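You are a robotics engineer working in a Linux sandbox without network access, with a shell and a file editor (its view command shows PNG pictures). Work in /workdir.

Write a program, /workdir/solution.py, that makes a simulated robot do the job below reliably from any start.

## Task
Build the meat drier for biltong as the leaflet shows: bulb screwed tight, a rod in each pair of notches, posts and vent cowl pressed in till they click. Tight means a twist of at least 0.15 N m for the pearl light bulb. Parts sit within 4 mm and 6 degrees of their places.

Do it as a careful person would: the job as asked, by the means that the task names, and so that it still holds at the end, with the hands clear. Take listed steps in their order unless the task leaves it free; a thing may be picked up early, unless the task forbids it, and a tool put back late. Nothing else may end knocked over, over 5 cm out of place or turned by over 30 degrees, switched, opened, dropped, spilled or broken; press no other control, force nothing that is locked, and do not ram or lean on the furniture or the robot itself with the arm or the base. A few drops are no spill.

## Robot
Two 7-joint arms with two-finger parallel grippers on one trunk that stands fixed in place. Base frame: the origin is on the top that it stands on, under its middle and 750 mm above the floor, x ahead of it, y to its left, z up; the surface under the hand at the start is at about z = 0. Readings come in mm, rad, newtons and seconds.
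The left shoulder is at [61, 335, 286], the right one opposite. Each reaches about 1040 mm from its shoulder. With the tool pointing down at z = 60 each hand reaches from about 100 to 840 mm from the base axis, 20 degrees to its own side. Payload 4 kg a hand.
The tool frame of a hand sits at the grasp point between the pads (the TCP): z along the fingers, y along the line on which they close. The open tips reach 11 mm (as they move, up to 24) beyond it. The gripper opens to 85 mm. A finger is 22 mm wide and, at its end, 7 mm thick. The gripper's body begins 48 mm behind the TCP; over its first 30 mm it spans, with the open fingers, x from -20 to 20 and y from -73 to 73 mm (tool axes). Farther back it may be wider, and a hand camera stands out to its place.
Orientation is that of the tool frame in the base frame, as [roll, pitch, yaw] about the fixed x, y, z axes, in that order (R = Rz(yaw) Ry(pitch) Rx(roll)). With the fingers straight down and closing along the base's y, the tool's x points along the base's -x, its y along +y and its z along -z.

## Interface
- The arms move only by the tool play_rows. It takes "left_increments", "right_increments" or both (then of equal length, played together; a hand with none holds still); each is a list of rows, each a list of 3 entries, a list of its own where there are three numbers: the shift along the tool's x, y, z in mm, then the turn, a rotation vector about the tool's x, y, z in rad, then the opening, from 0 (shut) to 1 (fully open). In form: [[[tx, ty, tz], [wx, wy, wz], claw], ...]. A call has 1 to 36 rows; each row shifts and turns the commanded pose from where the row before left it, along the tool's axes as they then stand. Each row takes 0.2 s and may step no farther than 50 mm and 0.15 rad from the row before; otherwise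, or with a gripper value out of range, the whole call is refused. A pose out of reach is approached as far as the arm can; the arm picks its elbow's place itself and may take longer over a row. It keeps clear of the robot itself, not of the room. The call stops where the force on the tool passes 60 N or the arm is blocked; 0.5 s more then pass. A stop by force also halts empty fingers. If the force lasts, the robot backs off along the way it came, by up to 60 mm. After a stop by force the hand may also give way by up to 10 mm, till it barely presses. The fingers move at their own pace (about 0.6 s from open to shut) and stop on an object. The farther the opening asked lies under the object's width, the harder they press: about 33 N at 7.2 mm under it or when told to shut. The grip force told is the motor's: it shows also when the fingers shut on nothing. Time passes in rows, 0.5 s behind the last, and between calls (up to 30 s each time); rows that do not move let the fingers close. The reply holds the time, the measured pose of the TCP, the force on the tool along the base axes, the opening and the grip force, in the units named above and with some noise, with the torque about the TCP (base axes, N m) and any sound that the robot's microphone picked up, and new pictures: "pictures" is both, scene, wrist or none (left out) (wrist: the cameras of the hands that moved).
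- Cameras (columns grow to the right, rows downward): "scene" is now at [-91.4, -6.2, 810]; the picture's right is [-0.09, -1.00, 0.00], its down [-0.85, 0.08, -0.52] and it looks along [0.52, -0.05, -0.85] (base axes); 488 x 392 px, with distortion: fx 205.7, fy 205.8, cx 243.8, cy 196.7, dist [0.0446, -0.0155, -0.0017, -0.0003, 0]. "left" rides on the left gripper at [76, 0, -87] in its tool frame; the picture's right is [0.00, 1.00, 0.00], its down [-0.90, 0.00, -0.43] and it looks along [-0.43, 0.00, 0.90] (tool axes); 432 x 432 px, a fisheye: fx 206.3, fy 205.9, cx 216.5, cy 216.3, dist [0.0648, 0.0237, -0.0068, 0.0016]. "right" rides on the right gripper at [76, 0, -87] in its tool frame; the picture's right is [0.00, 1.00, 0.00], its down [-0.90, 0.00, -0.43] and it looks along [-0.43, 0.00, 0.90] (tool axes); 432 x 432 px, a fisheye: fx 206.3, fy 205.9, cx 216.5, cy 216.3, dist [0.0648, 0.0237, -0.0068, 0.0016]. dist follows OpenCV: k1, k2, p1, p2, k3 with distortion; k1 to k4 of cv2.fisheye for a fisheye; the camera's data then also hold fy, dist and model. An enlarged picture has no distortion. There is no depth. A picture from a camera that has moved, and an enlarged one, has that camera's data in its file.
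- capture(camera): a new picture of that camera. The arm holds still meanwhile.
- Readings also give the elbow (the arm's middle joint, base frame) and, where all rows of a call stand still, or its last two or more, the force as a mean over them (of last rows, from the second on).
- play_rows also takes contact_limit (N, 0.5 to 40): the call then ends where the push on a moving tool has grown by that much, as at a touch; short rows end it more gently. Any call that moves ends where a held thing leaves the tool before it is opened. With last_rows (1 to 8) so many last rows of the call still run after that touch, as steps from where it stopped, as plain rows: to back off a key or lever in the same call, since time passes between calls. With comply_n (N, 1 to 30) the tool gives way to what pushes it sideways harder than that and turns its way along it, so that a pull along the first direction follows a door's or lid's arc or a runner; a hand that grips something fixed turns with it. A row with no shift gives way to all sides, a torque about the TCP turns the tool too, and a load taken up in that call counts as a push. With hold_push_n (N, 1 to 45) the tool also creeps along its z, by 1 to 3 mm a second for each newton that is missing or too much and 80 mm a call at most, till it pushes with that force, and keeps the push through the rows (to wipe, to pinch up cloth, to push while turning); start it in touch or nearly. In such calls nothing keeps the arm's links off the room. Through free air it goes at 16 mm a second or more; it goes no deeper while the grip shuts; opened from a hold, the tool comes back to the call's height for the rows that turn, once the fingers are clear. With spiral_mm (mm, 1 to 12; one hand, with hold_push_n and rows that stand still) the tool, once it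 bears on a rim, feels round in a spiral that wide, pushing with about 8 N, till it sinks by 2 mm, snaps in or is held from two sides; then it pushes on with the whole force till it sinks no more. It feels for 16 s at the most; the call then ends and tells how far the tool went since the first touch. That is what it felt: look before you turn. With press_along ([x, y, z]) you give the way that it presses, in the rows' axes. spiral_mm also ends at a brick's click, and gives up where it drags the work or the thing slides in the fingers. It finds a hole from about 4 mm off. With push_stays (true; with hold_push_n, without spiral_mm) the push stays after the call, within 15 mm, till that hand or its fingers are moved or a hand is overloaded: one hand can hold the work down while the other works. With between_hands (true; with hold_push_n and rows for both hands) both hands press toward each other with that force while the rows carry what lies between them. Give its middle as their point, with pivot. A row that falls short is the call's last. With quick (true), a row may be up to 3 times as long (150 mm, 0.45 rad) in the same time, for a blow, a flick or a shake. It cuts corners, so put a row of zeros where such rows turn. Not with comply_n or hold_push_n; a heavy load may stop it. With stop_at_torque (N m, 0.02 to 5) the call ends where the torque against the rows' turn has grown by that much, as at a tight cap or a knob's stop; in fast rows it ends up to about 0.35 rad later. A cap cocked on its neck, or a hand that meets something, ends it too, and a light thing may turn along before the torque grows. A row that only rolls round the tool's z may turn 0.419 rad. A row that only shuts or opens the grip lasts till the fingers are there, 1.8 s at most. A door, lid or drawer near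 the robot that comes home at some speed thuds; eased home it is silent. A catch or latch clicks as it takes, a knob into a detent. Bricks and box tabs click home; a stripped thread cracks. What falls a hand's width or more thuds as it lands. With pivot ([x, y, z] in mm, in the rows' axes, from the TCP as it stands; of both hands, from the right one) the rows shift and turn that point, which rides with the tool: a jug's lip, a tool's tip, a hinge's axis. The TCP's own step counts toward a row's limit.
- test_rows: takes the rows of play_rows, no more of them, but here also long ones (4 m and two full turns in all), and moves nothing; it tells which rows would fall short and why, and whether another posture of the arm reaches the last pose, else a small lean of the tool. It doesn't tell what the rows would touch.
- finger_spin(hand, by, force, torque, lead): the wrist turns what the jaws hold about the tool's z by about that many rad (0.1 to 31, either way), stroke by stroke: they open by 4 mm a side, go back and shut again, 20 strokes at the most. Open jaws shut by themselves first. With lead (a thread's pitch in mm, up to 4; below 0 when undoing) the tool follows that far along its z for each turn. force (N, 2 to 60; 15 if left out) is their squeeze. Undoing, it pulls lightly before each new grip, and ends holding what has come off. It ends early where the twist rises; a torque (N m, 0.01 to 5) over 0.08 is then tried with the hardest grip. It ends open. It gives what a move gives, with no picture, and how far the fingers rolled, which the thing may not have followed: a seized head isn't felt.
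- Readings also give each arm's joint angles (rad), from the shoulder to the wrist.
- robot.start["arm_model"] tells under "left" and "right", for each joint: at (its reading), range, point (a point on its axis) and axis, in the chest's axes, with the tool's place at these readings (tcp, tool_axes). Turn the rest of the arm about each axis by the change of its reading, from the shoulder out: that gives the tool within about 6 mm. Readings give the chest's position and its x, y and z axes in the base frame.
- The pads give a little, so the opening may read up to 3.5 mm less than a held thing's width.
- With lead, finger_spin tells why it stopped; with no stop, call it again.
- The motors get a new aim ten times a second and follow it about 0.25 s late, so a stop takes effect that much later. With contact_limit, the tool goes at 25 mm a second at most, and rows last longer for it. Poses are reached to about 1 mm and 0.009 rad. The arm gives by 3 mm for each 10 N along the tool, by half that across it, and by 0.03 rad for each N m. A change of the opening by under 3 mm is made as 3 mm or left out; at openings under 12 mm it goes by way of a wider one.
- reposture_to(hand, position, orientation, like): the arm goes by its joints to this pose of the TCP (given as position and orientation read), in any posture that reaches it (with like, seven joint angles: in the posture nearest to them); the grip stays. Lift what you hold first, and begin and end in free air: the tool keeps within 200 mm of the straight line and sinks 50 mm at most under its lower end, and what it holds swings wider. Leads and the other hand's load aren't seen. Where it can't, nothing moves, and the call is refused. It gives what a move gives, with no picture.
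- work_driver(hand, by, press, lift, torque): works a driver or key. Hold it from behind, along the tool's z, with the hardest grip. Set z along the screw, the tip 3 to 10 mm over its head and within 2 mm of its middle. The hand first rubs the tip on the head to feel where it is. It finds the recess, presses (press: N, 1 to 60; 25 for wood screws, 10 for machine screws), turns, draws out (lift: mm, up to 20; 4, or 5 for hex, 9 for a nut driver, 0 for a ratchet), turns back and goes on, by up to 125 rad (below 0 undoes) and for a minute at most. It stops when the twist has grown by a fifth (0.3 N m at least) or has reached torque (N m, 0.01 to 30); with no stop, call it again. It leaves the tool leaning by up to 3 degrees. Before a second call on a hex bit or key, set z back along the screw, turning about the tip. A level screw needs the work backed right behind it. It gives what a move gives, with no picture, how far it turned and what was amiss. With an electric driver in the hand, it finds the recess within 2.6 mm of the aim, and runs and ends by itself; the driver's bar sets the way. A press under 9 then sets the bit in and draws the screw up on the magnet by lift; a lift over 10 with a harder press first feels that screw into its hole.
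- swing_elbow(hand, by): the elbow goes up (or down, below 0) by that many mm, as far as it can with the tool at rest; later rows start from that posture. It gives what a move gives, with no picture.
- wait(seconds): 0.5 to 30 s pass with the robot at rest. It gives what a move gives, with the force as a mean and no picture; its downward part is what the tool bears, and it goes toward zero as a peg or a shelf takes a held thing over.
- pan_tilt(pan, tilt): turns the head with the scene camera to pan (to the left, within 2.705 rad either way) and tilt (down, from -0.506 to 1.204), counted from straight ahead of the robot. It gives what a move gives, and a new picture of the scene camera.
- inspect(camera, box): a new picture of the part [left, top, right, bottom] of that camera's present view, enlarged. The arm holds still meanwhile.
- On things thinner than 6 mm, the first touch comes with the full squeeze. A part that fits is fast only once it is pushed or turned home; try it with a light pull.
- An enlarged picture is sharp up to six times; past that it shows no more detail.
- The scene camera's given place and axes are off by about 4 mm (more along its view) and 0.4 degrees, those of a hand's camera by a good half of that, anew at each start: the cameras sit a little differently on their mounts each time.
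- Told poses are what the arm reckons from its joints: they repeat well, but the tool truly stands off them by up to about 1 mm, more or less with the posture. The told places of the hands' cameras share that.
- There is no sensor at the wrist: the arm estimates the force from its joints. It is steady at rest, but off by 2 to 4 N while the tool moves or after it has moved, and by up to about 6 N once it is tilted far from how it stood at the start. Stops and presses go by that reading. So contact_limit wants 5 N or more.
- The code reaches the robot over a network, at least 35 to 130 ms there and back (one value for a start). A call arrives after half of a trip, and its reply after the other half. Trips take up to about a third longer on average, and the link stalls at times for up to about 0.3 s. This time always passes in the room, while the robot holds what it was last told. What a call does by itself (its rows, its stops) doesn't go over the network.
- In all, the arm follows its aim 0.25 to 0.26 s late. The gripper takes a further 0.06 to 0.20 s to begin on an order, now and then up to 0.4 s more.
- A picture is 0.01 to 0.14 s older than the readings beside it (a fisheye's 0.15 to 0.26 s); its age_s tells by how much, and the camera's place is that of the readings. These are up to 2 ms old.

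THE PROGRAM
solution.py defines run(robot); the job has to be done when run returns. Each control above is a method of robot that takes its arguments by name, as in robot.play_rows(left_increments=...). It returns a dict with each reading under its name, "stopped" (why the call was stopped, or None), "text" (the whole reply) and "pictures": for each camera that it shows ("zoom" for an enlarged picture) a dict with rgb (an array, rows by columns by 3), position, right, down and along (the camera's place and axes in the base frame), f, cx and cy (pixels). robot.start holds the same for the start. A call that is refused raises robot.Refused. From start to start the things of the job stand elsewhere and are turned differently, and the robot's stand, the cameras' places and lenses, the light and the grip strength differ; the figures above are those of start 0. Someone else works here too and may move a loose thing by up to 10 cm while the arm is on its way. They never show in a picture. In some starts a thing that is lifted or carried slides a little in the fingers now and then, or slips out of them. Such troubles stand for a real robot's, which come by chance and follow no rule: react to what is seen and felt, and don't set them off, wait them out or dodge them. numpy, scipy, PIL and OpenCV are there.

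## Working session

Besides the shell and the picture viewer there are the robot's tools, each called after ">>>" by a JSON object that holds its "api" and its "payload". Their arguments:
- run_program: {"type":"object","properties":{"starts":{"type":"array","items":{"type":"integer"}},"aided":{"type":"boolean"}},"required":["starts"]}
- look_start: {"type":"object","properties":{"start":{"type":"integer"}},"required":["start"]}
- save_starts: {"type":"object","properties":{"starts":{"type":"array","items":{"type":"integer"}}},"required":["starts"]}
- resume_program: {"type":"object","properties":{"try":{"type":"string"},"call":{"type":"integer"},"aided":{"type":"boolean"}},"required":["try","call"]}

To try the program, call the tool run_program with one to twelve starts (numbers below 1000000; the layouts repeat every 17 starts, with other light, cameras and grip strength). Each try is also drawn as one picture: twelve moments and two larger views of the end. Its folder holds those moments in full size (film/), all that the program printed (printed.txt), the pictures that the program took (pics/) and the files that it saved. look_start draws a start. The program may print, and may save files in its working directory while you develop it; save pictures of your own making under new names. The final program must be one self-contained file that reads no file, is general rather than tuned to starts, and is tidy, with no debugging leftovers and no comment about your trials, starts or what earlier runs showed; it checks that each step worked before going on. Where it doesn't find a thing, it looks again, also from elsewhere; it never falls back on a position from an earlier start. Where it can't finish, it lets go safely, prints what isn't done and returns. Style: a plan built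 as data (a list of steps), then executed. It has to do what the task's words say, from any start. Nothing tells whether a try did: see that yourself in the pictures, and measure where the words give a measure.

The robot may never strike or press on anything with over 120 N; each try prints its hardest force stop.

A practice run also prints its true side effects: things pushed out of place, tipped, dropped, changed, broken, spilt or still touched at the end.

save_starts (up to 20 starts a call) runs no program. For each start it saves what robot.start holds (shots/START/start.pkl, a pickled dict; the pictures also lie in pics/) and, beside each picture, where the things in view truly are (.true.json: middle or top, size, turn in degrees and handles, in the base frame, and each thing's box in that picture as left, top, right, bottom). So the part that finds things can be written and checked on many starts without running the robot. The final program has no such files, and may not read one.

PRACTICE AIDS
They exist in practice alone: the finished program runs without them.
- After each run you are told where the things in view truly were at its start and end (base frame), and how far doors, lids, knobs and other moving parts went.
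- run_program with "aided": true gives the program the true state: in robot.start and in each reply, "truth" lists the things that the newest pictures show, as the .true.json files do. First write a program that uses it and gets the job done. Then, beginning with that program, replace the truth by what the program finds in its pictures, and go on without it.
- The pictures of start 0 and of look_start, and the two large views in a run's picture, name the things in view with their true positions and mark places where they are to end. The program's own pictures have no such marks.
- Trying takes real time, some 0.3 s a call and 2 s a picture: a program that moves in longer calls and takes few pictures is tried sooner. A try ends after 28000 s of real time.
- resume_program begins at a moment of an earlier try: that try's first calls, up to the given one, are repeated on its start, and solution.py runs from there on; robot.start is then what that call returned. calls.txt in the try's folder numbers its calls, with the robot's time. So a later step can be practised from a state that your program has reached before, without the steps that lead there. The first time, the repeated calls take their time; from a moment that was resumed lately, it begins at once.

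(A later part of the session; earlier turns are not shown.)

```bash
cd /workdir && cat hooks.py ed.py lg.sh rep.py; NO=xx ./lg.sh 056_start136 "= 13 " "Stopped" | cut -c1-220 | head -80
```

```text
# ======== development hooks
import sys as _sys, time as _time, pickle as _pickle, os as _os, traceback as _tb
np.set_printoptions(precision=1, suppress=True, linewidth=200)
_OPT = dict(%OPT%)
_S = dict(calls=0, pics=0, truth={}, t=0, depth=0, t0=_time.time())
_log = None
def _say(*a):
    print(f"{_S['calls']:4d} {_S['t']:6.1f}", ' ' * _S['depth'], *a, file=_log)
_B = upright((484.7, -94.9, 0), 135)
def _uv(p): return apply(inverse(_B), p)
def _pose(p): return f"{_uv(p[:3,3])} z{np.round(inverse(_B)[:3,:3]@p[:3,2],2).tolist()} h{heading(p)-135:.1f}"
_NAMES = {'bulb':'pearl light bulb','guard':'bulb guard','post':'corner post','end panel':'end panel','pane':'clear side pane','rod':'hanging rod','lid':'drier lid','cowl':'vent cowl','base':'drier base'}
def _err(kind, pose):
    T = _S['truth'].get(_NAMES.get(kind.name))
    if not T: return ''
    c = apply(pose, (kind.body.min(0) + kind.body.max(0)) / 2)
    t = min(T, key=lambda t: np.linalg.norm(c - t['centre']))
    return f"ERR{inverse(_B)[:3,:3]@(c - t['centre'])} tilt{t.get('tilt')}"
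class _Robot:
    def __init__(s, r): s.r = r; s.start = r.start; s.Refused = r.Refused
    def __getattr__(s, n):
        def f(**k):
            _fault(k)
            r = getattr(s.r, n)(**k); _S['calls'] += 1; _S['t'] = r.get('t', _S['t'])
            if r.get('truth'):
                T = {}
                for t in r['truth']: T.setdefault(t['name'], []).append(t)
                b = _S.get('builder'); seen = _S.setdefault('seen', {})
                for name, ts in T.items():
                    for t in ts:
                        c = np.array(t['centre']); old = seen.setdefault(name, [])
                        if not any(np.linalg.norm(c - o) < 4 for o in old):
                            mine = b and _S.get('busy') and _NAMES.get(_S['busy']) == name
                            if old and not mine and len(old) >= {'corner post': 4, 'end panel': 2, 'clear side pane': 2, 'hanging rod': 3}.get(name, 1):
                                o = min(old, key=lambda o: np.linalg.norm(c - o)); _say('MOVED', name, _uv(o), '->', _uv(c))
                            old.append(c)
                _S['truth'].update(T)
            if n not in ('capture', 'inspect'):
                text = r['text']; heard = [l for l in text.split('\n') if 'heard' in l or 'rolled' in l or 'strokes' in l or 'short' in l]
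                opts = {a: b for a, b in k.items() if 'increments' not in a and a not in ('hand','position','orientation','like')}
                rows = len(k.get('right_increments', []))
                if _OPT.get('moves', 1) or r['stopped'] or heard:
                    _say('.', n[:4], rows, opts or '', _uv(r['right_position']), 'w%.1f' % r['right_grip_width'], 'F', np.round(r['right_wrist_force']).astype(int).tolist(), 'J', np.round(r['right_joint angles'], 1).tolist(), (r['stopped'] or '').replace('the force on the tool changed by as much as was asked', 'TOUCH')[:90], *heard)
            return r
        return f
def _wrap(cls, name, show=lambda s, r, *a, **k: '', before=None):
    old = getattr(cls, name)
    def new(s, *a, **k):
        if before: _say('>', name, before(s, *a, **k))
        _S['depth'] += 1; t = _time.process_time()
        try: r = old(s, *a, **k)
        finally: _S['depth'] -= 1
        x = show(s, r, *a, **k)
        if x is not None: _say('<', name, x, '(%.0fs)' % (_time.process_time() - t))
        return r
    setattr(cls, name, new)
def _taken(s, r, *a, **k):
    _S['pics'] += 1; r.number = _S['pics']
    if _OPT.get('keep', 1):
        d = dict(r.data); d['rgb'] = cv2.imencode('.jpg', d['rgb'], [cv2.IMWRITE_JPEG_QUALITY, 95])[1]
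        _pickle.dump(dict(data=d, mount=r.mount.copy(), boxes=r.arm_boxes, tool=s.arm.pose, truth=_S['truth'], things=[(t.kind.name, t.pose) for t in s.things]), open(f'k{r.number:03d}.pkl', 'wb'))
_wrap(Seeker, 'take', _taken)
def _fitted(s, r, thing, pictures, doubt, pose=None, pivot=None, shape=None):
    sn = next(n for n, v in globals().items() if v is (shape or thing.kind.shape))
    _pickle.dump(dict(call=_S['calls'], shape=sn, kind=thing.kind.name, guess=thing.pose if pose is None else pose, pose=r[0], q=r[1], doubt=doubt, pivot=pivot, pics=[p.number for p in pictures], mounts=[p.mount.copy() for p in pictures]), open('fits.pkl', 'ab'))
    _S['fits'] = _S.get('fits', 0) + 1
    return f"#{_S['fits']-1} {sn} q{r[1]:.2f} {_pose(r[0])} {_err(thing.kind, r[0])}"
_wrap(Seeker, 'fit', _fitted)
_wrap(Seeker, 'calibrate', lambda s, r, *a: f"{np.round(s.lenses['right'].mount,2).tolist()} {_pose(s.base.pose)}")
_wrap(Seeker, 'sight_in', lambda s, r: f"{np.round(s.lenses['scene'].mount,2).tolist()}")
_wrap(Seeker, 'detect', lambda s, r, t, *a: f"{t.kind.name} {len(r)} " + (f"{_pose(r[0])} {_err(t.kind, r[0])}" if r else ''))
_wrap(Seeker, 'seek', before=lambda s, t: t.kind.name)
_wrap(Builder, 'choose', lambda s, r, *a: str(np.round(r, 1).tolist()))
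def _looked(s, r, pictures=(), doubt=1):
    b = s.held.kind.body; d = np.linalg.norm(apply(r, b) - apply(s.grip, b), axis=1).max()
    _pickle.dump(dict(call=_S['calls'], kind=s.held.kind.name, tool=s.arm.pose, old=s.grip, new=r, width=s.arm.width, fit=_S['fits'] - 1, doubt=doubt, truth=_S['truth'].get(_NAMES[s.held.kind.name])), open('looks.pkl', 'ab'))
    return f"check_grip {'SLID' if d > 6 else ''} grip {r[:3,3]} {turn_of(r @ s.held.kind.grasps[0])} {_err(s.held.kind, s.arm.pose @ r)}"
_wrap(Builder, 'look_at_grip', _looked)
_go = Arm.go
def _going(s, *goals, **k):
    start = s.aim; r = _go(s, *goals, **k)
    if r and 'passed its limit' in str(r):
        _say('WAY', [(np.round(_uv(g[:3, 3])).tolist(), round(s.split(g)[0])) for g in (start,) + goals], s.reply['text'])
    return r
Arm.go = _going
if _OPT.get('chunk'):
    _rows = _Robot.__getattr__
    def _play(s, right_increments=None, **k):
        f = _rows(s, 'play_rows'); b = _S.get('builder')
        if not (b and b.held and k.get('contact_limit') in (10, 15)): return f(right_increments=right_increments, **k)
        n = _OPT['chunk']
        for i in range(0, len(right_increments), n):
            r = f(right_increments=right_increments[i:i + n], pictures='scene', **k)
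            for t in r.get('truth', []):
                if t['name'] == _NAMES[b.held.kind.name] and np.linalg.norm((np.array(t['centre']) - r['right_position'])[:2]) < 90:
                    _say('   TRUE', _uv(t['centre']), {a: v for a, v in t.items() if a not in ('name', 'centre', 'box', 'size', 'handles')})
            if r['stopped']: break
        return r
    _Robot.play_rows = _play
if _OPT.get('drop'):
    _rows2 = _Robot.__getattr__
    def _play2(s, right_increments=None, **k):
        f = _rows2(s, 'play_rows'); b = _S.get('builder')
        if right_increments is None: return f(**k)
        if b and b.held and k.get('contact_limit') == 10 and b.held.kind.name in _OPT.get('on', b.held.kind.name):
            left = _S.setdefault('legs', {}); key = id(b.held); n = len(right_increments) - 1
            i = left.setdefault(key, int(_dice.integers(*_OPT['drop']))); left[key] -= n
            if 0 <= i < n and b.hovering(b.held.kind, b.held.pose) < 70:
                if i:
                    r = f(right_increments=right_increments[:i], **k)
                    if r['stopped']: return r
                z = [0, 0, 0]; f(right_increments=[[z, z, (b.held.kind.width + 3) / 85], [z, z, right_increments[0][2]], [z, z, right_increments[0][2]]])
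                _say('FAULT drop in row', i); right_increments = right_increments[i:]
                r = f(right_increments=right_increments, pictures='scene', **k)
                for t in r.get('truth', []):
                    if t['name'] == _NAMES[b.held.kind.name] and np.linalg.norm((np.array(t['centre']) - r['right_position'])[:2]) < 90:
                        _say('   TRUE', _uv(t['centre']), {a: v for a, v in t.items() if a not in ('name', 'centre', 'box', 'size', 'handles')})
                return r
        return f(right_increments=right_increments, **k)
    _Robot.play_rows = _play2
_init = Builder.__init__
def _keep(s, robot): _S['builder'] = s; _init(s, robot)
Builder.__init__ = _keep
_dice = np.random.default_rng(int(_time.time()))
def _fault(k):
    b = _S.get('builder'); rows = k.get('right_increments')
    if not (_OPT.get('faults') and b and b.held and rows and len(rows) > 1 and 'hold_push_n' not in k): return
    if b.held.kind.name not in _OPT.get('on', b.held.kind.name) or b.hovering(b.held.kind, b.held.pose) > 70: return
    if np.linalg.norm(np.sum([r[0] for r in rows], 0)) < 10 or rows[0][0][2] > 1.5 and abs(rows[0][0][0]) < .5: return
    if _dice.random() < _OPT['faults']:
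        i = _dice.integers(len(rows) - 1); rows[i][2] = (b.held.kind.width + 1.5) / 85
        if _OPT.get('gape') and _S.setdefault('gapes', 0) < _OPT['gape'] and len(rows) > 10:
            _S['gapes'] += 1; i = _OPT.get('row', 4)
            for r in rows[i:i + 4]: r[2] = (b.held.kind.width + 12) / 85
        elif _OPT.get('gape'): rows[i][2] = rows[i - 1][2]; return
        _say('FAULT in row', i, 'of', len(rows))
_wrap(Builder, 'insert', lambda s, r, step, *a: f"height {s.height(step):.1f}", lambda s, *a: '')
_wrap(Builder, 'standing', lambda s, r, *a: None if r == np.inf else f'{r:.1f}')
_wrap(Builder, 'line_up', lambda s, r, a, b, d: 'again' if d > 1 else None)
_wrap(Builder, 'press', lambda s, r, step: f"{r} height {s.height(step):.1f}")
_wrap(Builder, 'screw', lambda s, r, step: f"{r} height {s.height(step):.1f}")
_wrap(Builder, 'push_home', lambda s, r, p: f"{r}", lambda *a: '')
if _OPT.get('nopress'): Builder.press = lambda s, step: False
for _n in ('pick', 'bring', 'release', 'recover', 'put_aside', 'nudge'): _wrap(Builder, _n, lambda *a, **k: None, lambda *a, **k: '')
def _state(s):
    return dict(things=[(t.kind.name, t.pose, t.seat) for t in s.things], mounts={c: l.mount for c, l in s.lenses.items()}, hand_camera=s.hand_camera, lenses={c: l.data for c, l in s.lenses.items()}, aim=s.arm.aim, opening=s.arm.opening, start=s.robot.start, calls=_S['calls'])
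_wrap(Builder, 'pane_depth', lambda s, r: f'{r:.0f}')
_move = Builder.move
def _moving(s, *a, **k):
    if s.held: _S['busy'] = s.held.kind.name
    return _move(s, *a, **k)
Builder.move = _moving
def _begin(s, step):
    _S['busy'] = None
    n = [p is step for p in PLAN].index(True)
    if n in _OPT.get('jolt', ()):
        c = s.base.pose[:3, 3]; J = shift(*c) @ upright(_B[:3, :3] @ (30, -70, 0), 12) @ shift(*-c)
        for t in s.things:
            if t is s.base or t.seat is not None: t.pose = J @ t.pose
    _pickle.dump(dict(_state(s), step=n), open(f'state{n:02d}.pkl', 'wb'))
    return f"==================== {n} {step.words} real {_time.time()-_S['t0']:.0f}s"
def _built(s, r, step):
    p = [t for t in s.things if t.seat is step.seat][0]; m, t = offset(p.kind, p.pose, s.base.pose @ step.seat)
    return f"DONE {step.words} miss {m} tilt {t:.1f}"
_wrap(Builder, 'build', _built, _begin)
def _traced(name):
    old = getattr(Builder, name)
    def new(s, *a):
        try: return old(s, *a)
        except (Trouble, Lost): raise
        except Exception: print(_tb.format_exc()); raise
    setattr(Builder, name, new)
for _n in ('build', 'find_all', 'get_ready'): _traced(_n)
_run = run
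def run(robot):
    global _log, print, PLAN
    _log = open('log.txt', 'w', buffering=1)
    robot = _Robot(robot)
    import builtins
    def print(*a, file=None):
        builtins.print(*a, file=_log)
        if file is None and not str(a[0]).startswith('Done'): builtins.print(*a)
    try:
        if _OPT.get('resume'):
            st = _pickle.load(open(_OPT['resume'], 'rb')); now = robot.start; robot.start = st['start']; _S['calls'] = st['calls']
            def ready(s):
                kinds = {k.name: k for k in globals().values() if isinstance(k, Kind)}
                s.things = [Thing(kinds[n], p, seat) for n, p, seat in st['things']]
                s.board, s.base = s.things[:2]; s.unseen = 0
                for c in s.lenses: s.lenses[c].mount[:] = st['mounts'][c]
                s.arm.read(robot.wait(seconds=.5)); s.arm.aim = s.arm.pose; s.arm.opening = st['opening']
                if _OPT.get('lying'): next(t for t in s.things if t.kind is POST_KIND).pose = _B @ shift(156, -66, 49)
            Builder.get_ready = ready; Builder.find_all = lambda s: None
            old = Builder.build
            Builder.build = lambda s, step: old(s, step) if [p is step for p in PLAN].index(True) >= st['step'] else None
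        if _OPT.get('until') is not None: PLAN = PLAN[:_OPT['until']]
        _run(robot)
    except Exception:
        print(_tb.format_exc())
    print(f"real {_time.time()-_S['t0']:.0f}s cpu {_time.process_time():.0f}s calls {_S['calls']} pics {_S['pics']} mem {__import__('resource').getrusage(0).ru_maxrss//1024}")
def sub(f,a,b):
    f='/workdir/'+(f if '.' in f else [x for x in __import__('glob').glob('src/*.py',root_dir='/workdir') if x[4]==f][0])
    s=open(f).read(); assert s.count(a)==1,(f,s.count(a),a); open(f,'w').write(s.replace(a,b))
def meth(f,name,new):
    """replace def name (method or function) by new text"""
    import re
    f='/workdir/'+[x for x in __import__('glob').glob('src/*.py',root_dir='/workdir') if x[4]==f][0]
    s=open(f).read(); m=re.search(r'^( *)def '+name+r'\(',s,re.M); assert m,name
    ind=m.group(1); e=re.search(r'\n\n+(?= {0,%d}\S)'%len(ind),s[m.end():])
    end=m.end()+e.start() if e else len(s.rstrip('\n'))
    new=new.strip('\n')
    s=s[:m.start()]+new+s[end:] if new else s[:m.start()].rstrip('\n')+s[end:]
    open(f,'w').write(s)
#!/bin/bash
# lg.sh run [from-pattern] [to-pattern]: the log without plain moves
f=$(ls -d /workdir/runs/$1*|head -1)/log.txt
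sed -n "/${2:-build}/,/${3:-NEVER}/p" $f | grep -v "${NO:-NEVER}" | grep -v "\. play [0-9]*  \[.*\] $" | sed -E 's/ \([0-9]s\)//; s/ +/ /g; s/J \[[^]]*\] //; s/\(right hand\)//; s/; the com.*//; s/ tilt0$//; s/z\[-?0.0, -?0.0, 1.0\]/up/; s/^ ?([0-9]+) [0-9.]+ /\1 /; s/contact_limit/cl/' | cut -c1-150
"""compact report of runs: rep.py 022"""
import sys,glob,re
for d in sorted(glob.glob(f'/workdir/runs/{sys.argv[1]}*'),key=lambda d:int(d.split('start')[1])):
    L=open(d+'/log.txt').read().split('\n'); out=[]; cur=[]; n=-1; worst=0
    def flush():
        if cur: out.append(f"{n}:"+','.join(cur))
    picks=ins=0
    for l in L:
        m=re.search(r'=+ (\d+) ',l)
        if m: flush(); cur=[]; n=int(m.group(1)); picks=0; continue
        if '> pick' in l:
            picks+=1
            if picks>(2 if n==0 else 1): cur.append('repick')
        if 'FAULT' in l: cur.append('FAULT')
        if 'SLID' in l: cur.append('slid')
        m=re.search(r'check_grip.*ERR\[(.*?)\]',l)
        if m:
            e=[float(x) for x in m.group(1).split()]
            if max(abs(e[0]),abs(e[1]))>2.5 or abs(e[2])>4: cur.append('E'+str([round(x) for x in e]).replace(' ',''))
        if 'MOVED' in l: cur.append('MOVED '+l.split('MOVED')[1].split('[')[0].split()[-1])
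        if "'contact_limit': 10}" in l and 'TOUCH' in l: cur.append('touch')
        if 'passed its limit' in l and re.match(r' *\d+ ',l): cur.append('FORCE')
        if 'thud' in l: cur.append('thud')
        if 'out of reach' in l: cur.append('reach')
        if '> seek' in l: cur.append('seek')
        if '> nudge' in l: cur.append('nudge')
        if '> put_aside' in l: cur.append('aside')
        if '< line_up' in l and 'again' in l: cur.append('again')
        if l and not re.match(r' *\d+ ',l) and not l.startswith(('Done','real')): cur.append('"'+l.split(': ')[-1][:60]+'"' if not l.startswith('Stopped') else l[:60])
    flush()
    print(d.split('/')[-1],f'done {sum(l.startswith("Done") for l in L)}',' | '.join(out)[:int(sys.argv[2]) if len(sys.argv)>2 else 600])
758 > build ==================== 13 set the lid on the posts real 1263s
762 < fit #830 LID q0.87 [-337.4 -75.1 12.5] z[0.01, -0.0, 1.0] h17.3 ERR[-1.1 -0.7 0. ]
762 < choose [1.5, 6.0, 0.0, 0.0]
762 > pick 
764 MOVED drier lid [-336.2 -74.4 29. ] -> [-282.4 -37.6 29. ]
766 < fit #831 LID q0.05 [-337.7 -76.1 12.5] up h17.5 ERR[-55.3 -38.5 0. ]
set the lid on the posts: the lid does not show where it was
766 > recover 
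767 . play 7 {'cl': 15} [-319.2 -71.1 136.1] w73.9 F [-2, 0, -1] 
771 < fit #832 LID q0.13 [-337.1 -74.8 12.2] z[0.01, 0.0, 1.0] h18.3 ERR[-54.4 -37.1 -0.3]
771 < fit #833 LID q0.26 [-342.3 -60.3 12.7] z[0.01, -0.0, 1.0] h19.3 ERR[-59.7 -22.7 0.2]
771 < fit #834 LID q0.28 [-365.1 -68.2 12.7] up h19.1 ERR[-82.7 -30.6 0.2]
772 < fit #835 BASE q0.56 [-2.7 63. 39.6] up h-0.2 ERR[-2.4 -1.9 13.6]
772 < fit #836 BASE q0.08 [-82.9 118.1 39.6] up h-21.0 ERR[-82.7 53.1 13.6]
772 < fit #837 BASE q0.21 [-109.5 91.3 39.6] up h0.2 ERR[-109.3 26.4 13.6]
772 > seek lid
778 < fit #838 LID q0.89 [-283.1 -38.9 12. ] up h-160.5 ERR[-0.6 -1.2 -0.5]
778 < fit #839 LID q0.08 [-376.9 -33.4 12.9] z[0.01, 0.0, 1.0] h-8.7 ERR[-94.3 4.3 0.4]
778 < fit #840 LID q0.08 [-335.9 -19. 11.1] z[-0.04, 0.0, 1.0] h-134.8 ERR[-54.1 18.6 -1.5]
778 < detect lid 1 [-283.1 -38.9 12. ] up h-160.5 ERR[-0.6 -1.2 -0.5]
782 < fit #841 LID q0.91 [-283. -39.1 12.3] up h-160.5 ERR[-0.6 -1.5 -0.2]
782 < fit #842 LID q0.91 [-283. -39.1 12.6] up h-160.5 ERR[-0.5 -1.5 0.1]
782 < seek 
782 < choose [0.1, 0.0, 1.0, 0.0]
782 > pick 
785 < fit #843 LID q0.83 [-283. -39. 12.6] up h19.5 ERR[-0.6 -1.5 0.1]
786 . play 2 {'cl': 20} [-282.8 -40.2 72.2] w73.9 F [-2, 0, -1] 
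788 . play 4 {'cl': 10} [-282.9 -38.7 50. ] w73.9 F [-2, 0, -1] 
789 > bring 
790 . play 3 {'cl': 10} [-283.4 -38.6 63.4] w54.1 F [-4, -1, -5] 
792 < fit #844 LID q0.63 [-283.3 -39.2 25.8] up h19.7 ERR[-0.9 -1.6 1.3]
792 < fit #845 LID q0.63 [-283.3 -39.2 25.9] up h19.7 ERR[-1. -1.6 1.4]
792 < fit #846 LID q0.63 [-283.3 -39.3 25.7] up h19.6 ERR[-0.8 -1.7 1.2]
792 < look_at_grip check_grip grip [ 0.1 -0.6 37.6] [-0. -0. 0.1] ERR[-0.9 -1.6 1.3]
793 . play 18 {'cl': 10} [-231.4 -112.1 81. ] w54.1 F [-1, 1, -5] 
795 < fit #847 LID q0.71 [-231.9 -112.5 43.3] up h-0.4 ERR[-1.1 -0.7 0.8]
795 < fit #848 LID q0.70 [-231.9 -112.5 43.3] up h-0.5 ERR[-1.1 -0.7 0.8]
795 < fit #849 LID q0.70 [-231.9 -112.7 43.4] up h-0.5 ERR[-1.1 -0.8 0.9]
795 < look_at_grip check_grip grip [ 0.5 -0.4 37.7] [-0.1 -0.1 0.2] ERR[-1.1 -0.7 0.8]
796 . play 6 {'cl': 10} [-199.3 -122.8 81.2] w54.1 F [-1, -2, -4] 
798 < fit #850 LID q0.62 [-199.3 -123.5 43.3] up h-0.4 ERR[-1.1 -0.3 0.8]
798 < fit #851 LID q0.63 [-199.3 -123.5 43.3] z[-0.01, 0.0, 1.0] h-0.4 ERR[-1.1 -0.3 0.8]
798 < fit #852 LID q0.63 [-199.3 -123.6 43.3] z[-0.01, 0.0, 1.0] h-0.5 ERR[-1.1 -0.4 0.8]
798 < look_at_grip check_grip grip [ 0.1 -0.7 37.9] [ 0. -0.2 0.1] ERR[-1.1 -0.3 0.8]
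799 . play 3 {'cl': 10} [-178.9 -122.9 80.8] w54.1 F [-1, 0, -4] 
801 < fit #853 LID q0.65 [-178.9 -123.6 43.1] z[-0.01, 0.0, 1.0] h-0.5 ERR[-1.3 -1.1 0.6]
801 < fit #854 LID q0.65 [-178.9 -123.6 43.1] z[-0.01, 0.0, 1.0] h-0.5 ERR[-1.3 -1.1 0.6]
801 < fit #855 LID q0.66 [-179. -123.7 43.1] z[-0.01, 0.0, 1.0] h-0.5 ERR[-1.3 -1.2 0.6]
801 < look_at_grip check_grip grip [ 0.1 -0.6 37.7] [-0. -0.2 0.3] ERR[-1.3 -1.1 0.6]
802 . play 35 {'cl': 10} [ -51. -122.1 290.9] w54.1 F [-1, 0, -4] 
804 < fit #856 LID q0.77 [ -51.2 -123. 253.1] up h-0.5 ERR[-1.4 -1.2 0.6]
804 < fit #857 LID q0.77 [ -51.2 -123. 253.1] up h-0.5 ERR[-1.4 -1.2 0.6]
804 < fit #858 LID q0.76 [ -51.2 -123. 253.1] up h-0.5 ERR[-1.4 -1.2 0.6]
804 < look_at_grip check_grip grip [ 0.3 -0.8 37.8] [0.1 0.1 0.1] ERR[-1.4 -1.2 0.6]
805 . play 7 {'cl': 10} [ -11.8 -105.1 290.8] w54.1 F [-1, 0, -2] 
807 < fit #859 LID q0.75 [ -11.7 -105.9 253. ] up h-0.5 ERR[-1.5 -1.1 0.5]
807 < fit #860 LID q0.75 [ -11.7 -105.9 253.1] up h-0.4 ERR[-1.5 -1.1 0.6]
807 < fit #861 LID q0.76 [ -11.7 -105.9 253. ] up h-0.5 ERR[-1.5 -1.1 0.5]
807 < look_at_grip check_grip grip [-0.1 -0.7 37.8] [-0. -0.1 0.1] ERR[-1.5 -1.1 0.5]
808 . play 3 {'cl': 10} [ -2.8 -91. 291. ] w54.1 F [-3, 1, -4] 
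810 < fit #862 LID q0.76 [ -2.9 -91.6 253.3] up h-0.5 ERR[-1.3 -0.9 0.8]
810 < fit #863 LID q0.76 [ -2.9 -91.6 253.3] up h-0.4 ERR[-1.3 -1. 0.8]
810 < fit #864 LID q0.76 [ -2.9 -91.7 253.3] up h-0.5 ERR[-1.3 -1. 0.8]
810 < look_at_grip check_grip grip [ 0.2 -0.6 37.7] [0. 0. 0.1] ERR[-1.3 -0.9 0.8]
811 . play 3 {'cl': 10} [ -0.1 -72.8 290.9] w54.1 F [-1, 2, -4] 
813 < fit #865 LID q0.73 [ -0.3 -73.7 253.2] up h-0.4 ERR[-1.4 -1.4 0.7]
813 < fit #866 LID q0.73 [ -0.3 -73.6 253.3] up h-0.4 ERR[-1.4 -1.3 0.8]
813 < fit #867 LID q0.73 [ -0.3 -73.7 253.2] up h-0.4 ERR[-1.5 -1.4 0.7]
813 < look_at_grip check_grip grip [ 0.2 -0.8 37.7] [0. 0. 0.1] ERR[-1.4 -1.4 0.7]
814 . play 17 {'cl': 10} [ -1.8 64.3 284.5] w54.1 F [-2, 0, -3] 
814 > insert 
817 < fit #868 LID q0.73 [ -2. 63.5 246.5] up h-0.4 ERR[-1. -0.6 0. ]
817 < fit #869 LID q0.72 [ -2. 63.5 246.5] up h-0.5 ERR[-1. -0.7 -0. ]
817 < fit #870 LID q0.72 [ -2. 63.5 246.5] up h-0.4 ERR[-1. -0.7 0. ]
817 < look_at_grip check_grip grip [ 0.2 -0.8 38. ] [0.1 0.1 0.1] ERR[-1. -0.6 0. ]
818 . play 2 {'cl': 20} [ -2.7 65.1 283.9] w54.1 F [-2, 0, -3] 
820 . play 9 {'cl': 7} [ -0.5 64.3 269.9] w54.1 F [-2, -1, -3] stopped in row 8 : TOUCH
820 < insert height 0.8
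820 > release 
826 < fit #871 LID q0.86 [ -0.4 62.8 232.1] up h-0.6 ERR[-0.7 -1.4 0.6]
```

```bash
cd /workdir && NO=xx ./lg.sh 056_start136 "= 13 " "Stopped" | cut -c1-220 | tail -n +79 | head -60; cat runs/056_start136/printed.txt | tail -5; cat show.py
```

```text
820 > release 
826 < fit #871 LID q0.86 [ -0.4 62.8 232.1] up h-0.6 ERR[-0.7 -1.4 0.6]
826 < fit #872 LID q0.88 [-1. 63.4 12.4] up h-0.4 ERR[ -1.4 -0.8 -219.1]
827 < fit #873 BASE q0.58 [-2.3 63.1 39.6] up h-0.4 ERR[-2. -1.8 13.6]
827 < fit #874 BASE q0.27 [-110.3 91. 39.6] up h0.0 ERR[-110. 26.1 13.6]
827 < fit #875 BASE q0.32 [-46. 93. 39.6] up h1.9 ERR[-45.7 28. 13.6]
827 > seek lid
833 < fit #876 LID q0.06 [-70.6 -9.3 40.4] z[0.0, -0.02, 1.0] h-130.5 ERR[ -71. -73.9 -191.1]
833 < fit #877 LID q0.17 [-1.4 99. 36.2] z[-0.01, 0.02, 1.0] h-188.2 ERR[ -2. 35.1 -195.3]
833 < fit #878 LID q0.10 [-53.1 89.2 39.9] z[0.0, 0.03, 1.0] h2.6 ERR[ -53.5 25.4 -191.6]
833 < detect lid 0 
841 . repo 0 [-106.1 213.9 487.3] w74.4 F [-2, 0, -2] 
843 < fit #879 LID q0.05 [-96.5 132.9 40.6] z[0.01, -0.01, 1.0] h-47.3 ERR[ -96.7 68.5 -190.9]
843 < fit #880 LID q0.02 [56.4 3.7 40.4] z[0.01, 0.0, 1.0] h-77.5 ERR[ 56. -60.4 -191.1]
843 < fit #881 LID q0.09 [66.9 32.2 37.8] z[-0.02, 0.02, 1.0] h-91.1 ERR[ 66.2 -31.6 -193.7]
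843 < detect lid 0 
863 < fit #882 LID q0.12 [-422.3 118.6 13.5] z[-0.05, -0.02, 1.0] h-284.1 ERR[-423.5 54.1 -218. ]
863 < fit #883 LID q0.20 [ 583.6 -299.1 0.1] z[0.01, 0.03, 1.0] h-5.0 ERR[ 583.4 -362.9 -231.4]
863 < fit #884 LID q0.14 [ 11.4 118. 37.9] z[-0.0, -0.02, 1.0] h-270.2 ERR[ 10.9 53.5 -193.6]
863 < detect lid 0 
883 < fit #885 LID q0.12 [-423.7 117.5 14.3] up h-290.5 ERR[-424.1 53.2 -217.2]
883 < fit #886 LID q0.29 [-557.4 30.7 0.4] z[0.1, -0.0, 1.0] h-1.1 ERR[-556.2 -33.6 -231.2]
883 < fit #887 LID q0.12 [-586. 70.6 -0.7] z[-0.01, -0.02, 1.0] h-102.7 ERR[-586.5 6.1 -232.2]
883 < detect lid 0 
Stopped, because the lid is nowhere to be seen. Not done: set the lid on the posts; press in the vent cowl
set the lid on the posts: the lid does not show where it was
Stopped, because the lid is nowhere to be seen. Not done: set the lid on the posts; press in the vent cowl
real 1413s cpu 241s calls 884 pics 458 mem 287
import dev,pickle,sys,mont,cv2,numpy as np
m=dev.module()
def fits(run):
    F=[]
    with open(f'{run}/fits.pkl','rb') as f:
        while True:
            try: F.append(pickle.load(f))
            except EOFError: return F
def load(run,n,mount=None,kind=None,pose=None):
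    k=pickle.load(open(f'{run}/k{n:03d}.pkl','rb')); d=k['data']; d['rgb']=cv2.imdecode(d['rgb'],1)
    p=m.Picture(d,k['mount'] if mount is None else mount,k['boxes']); p.tool=k['tool']; p.truth=k['truth']; p.things=k['things']; p.number=n
    if kind:
        K={x.name:x for x in m.__dict__.values() if isinstance(x,m.Kind)}
        own=min((i for i,t in enumerate(p.things) if t[0]==kind),key=lambda i:np.linalg.norm(p.things[i][1][:3,3]-pose[:3,3]),default=-1)
        for i,(nm,ps) in enumerate(p.things):
            if K[nm].solid and i!=own: p.boxes=p.boxes+[(ps@K[nm].solid[0],K[nm].solid[1])]
    return p
def pics(run,f): return [load(run,n,mo,f['kind'],f['guess']) for n,mo in zip(f['pics'],f['mounts'])]
def folder(r):
    import glob
    return r if '/' in r else sorted(glob.glob(f'/workdir/runs/{r}'+('' if '_' in r else '*')))[0]
if __name__=='__main__':
    run=folder(sys.argv[1]); F=fits(run); ims=[]
    for a in sys.argv[2:]:
        if a[0]=='p': p=load(run,int(a[1:])); ims.append(dev.draw(p,[],450)); cv2.putText(ims[-1],a,(3,14),0,.5,(0,255,255)); continue
        f=F[int(a)]
        for p in pics(run,f)[-5:]:
            ims.append(dev.draw(p,[(getattr(m,f['shape']),f['pose'])],450)); cv2.putText(ims[-1],f"#{a} p{p.number} q{f['q']:.2f}",(3,14),0,.5,(0,255,255))
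    mont.mont(ims,cols=min(4,len(ims)),size=450)
```

```bash
cd /workdir && cp -r src src_056 && grep -n "BLOCKS\|^STANDS\|RACKS\|CRADLES\|^BASE_\|^BOARD_\|^HOLE\|^POST_\|^PANEL_\|^LID_" src/b_shapes.py | head -30 && sed -n '/^BLOCKS/,/^$/p' src/b_shapes.py && sed -n '/^def finger_tip/,/^class Arm/p' src/a_core.py && sed -n '/^class Arm/,/^class Picture/p' src/a_core.py
```

```text
126:BOARD_HALF, BOARD_THICK = (440, 170), 12
127:STANDS = [(x, -125) for x in (230, 286, 342, 398)]
128:END_RACKS, PANE_RACKS = [(225, 60), (280, 60)], [(340, 60), (400, 60)]
129:CRADLES = [(0, y) for y in (-61, -103, -145)]
130:BLOCKS = ([(x, y, 16, 16, 24) for x, y in STANDS] + [(x + a, y, 4, 9, 18) for x, y in CRADLES for a in (-73, 73)]
131:          + [(x + a, y + side * b, 3, 12, 15) for racks, b in ((END_RACKS, 35.5), (PANE_RACKS, 56))
133:BASE_HALF, BASE_THICK, BASE_LEVEL = (112, 82), 28, 40
134:HOLES = [(x, y) for x in (-90, 90) for y in (-60, 60)]
135:HOLE_DEPTH, POST_LENGTH, PANEL_HEIGHT, NOTCH_DEPTH = 18, 218, 198, 24
136:LID_LEVEL = 191.5
181:BASE_AND_HOLDER = Shape(marks=[BASE.marks] + HOLDER_MARKS)
BLOCKS = ([(x, y, 16, 16, 24) for x, y in STANDS] + [(x + a, y, 4, 9, 18) for x, y in CRADLES for a in (-73, 73)]
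          + [(x + a, y + side * b, 3, 12, 15) for racks, b in ((END_RACKS, 35.5), (PANE_RACKS, 56))
             for x, y in racks for a in (-5, 5) for side in (-1, 1)])
BASE_HALF, BASE_THICK, BASE_LEVEL = (112, 82), 28, 40
HOLES = [(x, y) for x in (-90, 90) for y in (-60, 60)]
HOLE_DEPTH, POST_LENGTH, PANEL_HEIGHT, NOTCH_DEPTH = 18, 218, 198, 24
LID_LEVEL = 191.5
NOTCHES = (-30, 0, 30)
GLOBE = [(22.5 * np.sin(t), 22.5 * np.cos(t)) for t in np.radians(np.arange(0, 181, 12))]
GLASS = GLOBE[:11] + [(13.2, -24)]
CAP = [(13, -24), (13, -42), (7, -47.5)]
GUARD = [(28.3, 0), (28.3, 86), (27.2, 89.5), (0, 94)]
COWL_HEAD = [(27.5, 9), (28, 24), (25.8, 27.1), (19.5, 29.7), (10, 31.5), (0, 32)]
COWL_STEM = [(19, 0), (20.5, 9)]

class Arm:
    """One arm: its measured pose, the commanded one (aim), one it has just passed (behind), what replies said."""

    def __init__(self, robot, side):
        self.robot, self.side, self.said = robot, side, ''
        self.read(robot.start)
        self.aim, self.behind, self.opening = self.pose, self.pose, min(self.width, 85)
        joints = np.array(robot.start['arm_model'][side]['point'])
        self.shoulder = robot.start['chest position'] + joints[1] @ np.array(robot.start['chest axes'])
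        self.upper_arm, self.forearm = np.linalg.norm(joints[[3, 5]] - joints[[1, 3]], axis=1)
        self.hand_length = np.linalg.norm(robot.start['arm_model'][side]['tcp'] - joints[5])

    def read(self, reply):
        self.reply, self.said = reply, self.said + reply['text']
        axes = Rotation.from_euler('xyz', reply[self.side + '_orientation']).as_matrix()
        self.pose = frame(reply[self.side + '_position'], axes)
        self.width = reply[self.side + '_grip_width']

    def call(self, control, **arguments):
        """Runs a control that moves this arm by itself, and takes up the pose where it ends."""
        self.read(getattr(self.robot, control)(hand=self.side, **arguments))
        self.aim = self.pose

    def reposture(self, pose):
        """Goes to a pose in free air by the joints, and ends with the elbow up; returns whether there was a way."""
        bearing = self.bearing(self.wrist(pose))
        joints = np.radians((bearing, 20, 0, 80, 0, 85, self.split(pose)[0] - bearing + 170))
        try:
            self.call('reposture_to', position=pose[:3, 3].tolist(), like=joints.tolist(),
                      orientation=Rotation.from_matrix(pose[:3, :3]).as_euler('xyz').tolist())
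        except self.robot.Refused:
            return False
        return True

    def wrist(self, pose):
        return pose[:3, 3] - self.hand_length * pose[:3, 2]

    def bearing(self, point):
        x, y, _ = point - self.shoulder
        return np.degrees(np.arctan2(y, x))

    def split(self, pose):
        """The yaw and lean of a hand pose; the yaw lies within the one turn that the wrist can make."""
        lean = swing(-Z, pose[:3, 2])
        lowest = self.bearing(self.wrist(pose)) - 345
        return (heading(turn(-lean) @ pose) - 180 - lowest) % 360 + lowest, lean

    def elbow(self, pose):
        """Where the elbow is at a hand pose if it is kept up."""
        span = self.wrist(pose) - self.shoulder
        length = np.linalg.norm(span)
        along = min((self.upper_arm ** 2 - self.forearm ** 2 + length ** 2) / (2 * length), self.upper_arm)
        up = unit(Z - unit(span) * unit(span)[2])
        return self.shoulder + along * unit(span) + np.sqrt(self.upper_arm ** 2 - along ** 2) * up

    def spans(self, wrists):
        distance = np.linalg.norm(wrists - self.shoulder, axis=-1)
        return (distance > 300) & (distance < self.upper_arm + self.forearm - 15)

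    def ceiling(self, places, pose):
        """How high the hand can go with ease over some places, turned as in a pose."""
        way = places + self.wrist(pose) - pose[:3, 3] - self.shoulder
        spare = (self.upper_arm + self.forearm - 45) ** 2 - (way[:, :2] ** 2).sum(1)
        return np.sqrt(np.maximum(spare, 0)) - way[:, 2]

    def reaches(self, pose):
        wrist = self.wrist(pose)
        return (self.spans(wrist) and 15 < angle(wrist - self.elbow(pose), pose[:3, 2]) < 109
                and -310 < self.split(pose)[0] - self.bearing(wrist) < -20)

    def between(self, start, end, step, arc):
        """The poses on the straight way from start to end, at most a step and an arc apart."""
        (yaw0, lean0), (yaw1, lean1) = self.split(start), self.split(end)
        way = end[:3, 3] - start[:3, 3]
        count = max(np.linalg.norm(way) / step, (abs(yaw1 - yaw0) + np.linalg.norm(lean1 - lean0)) / arc, 1)
        return [hand_pose(start[:3, 3] + way * t, yaw0 + (yaw1 - yaw0) * t, lean0 + (lean1 - lean0) * t)
                for t in spread(0, 1, 1 / count)[1:]]

    def go(self, *goals, step=35, arc=7, opening=None, rest=0, **options):
        """Moves through the goals and rests for some rows; returns why the move was stopped, if it was."""
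        self.opening = self.opening if opening is None else opening
        poses = [self.aim]
        for goal in goals:
            poses += self.between(poses[-1], goal, step, arc)
        poses += [poses[-1]] * rest
        steps = [inverse(a) @ b for a, b in zip(poses, poses[1:])]
        rows = [[s[:3, 3].tolist(), np.radians(turn_of(s)).tolist(), self.opening / 85] for s in steps]
        for first in range(0, len(rows), 36):
            self.read(self.robot.play_rows(**{self.side + '_increments': rows[first:first + 36]}, **options))
            if self.reply['stopped']:
                break
        gaps, lag = [apart(pose, self.pose) for pose in poses], inverse(self.pose) @ poses[-1]
        self.behind = poses[next((index for index in range(np.argmin(gaps), 0, -1) if gaps[index] > 30), 0)]
        self.aim = nudged(self.pose, np.r_[np.clip(lag[:3, 3], -.8, .8), np.clip(turn_of(lag), -.4, .4)])
        return self.reply['stopped']
```

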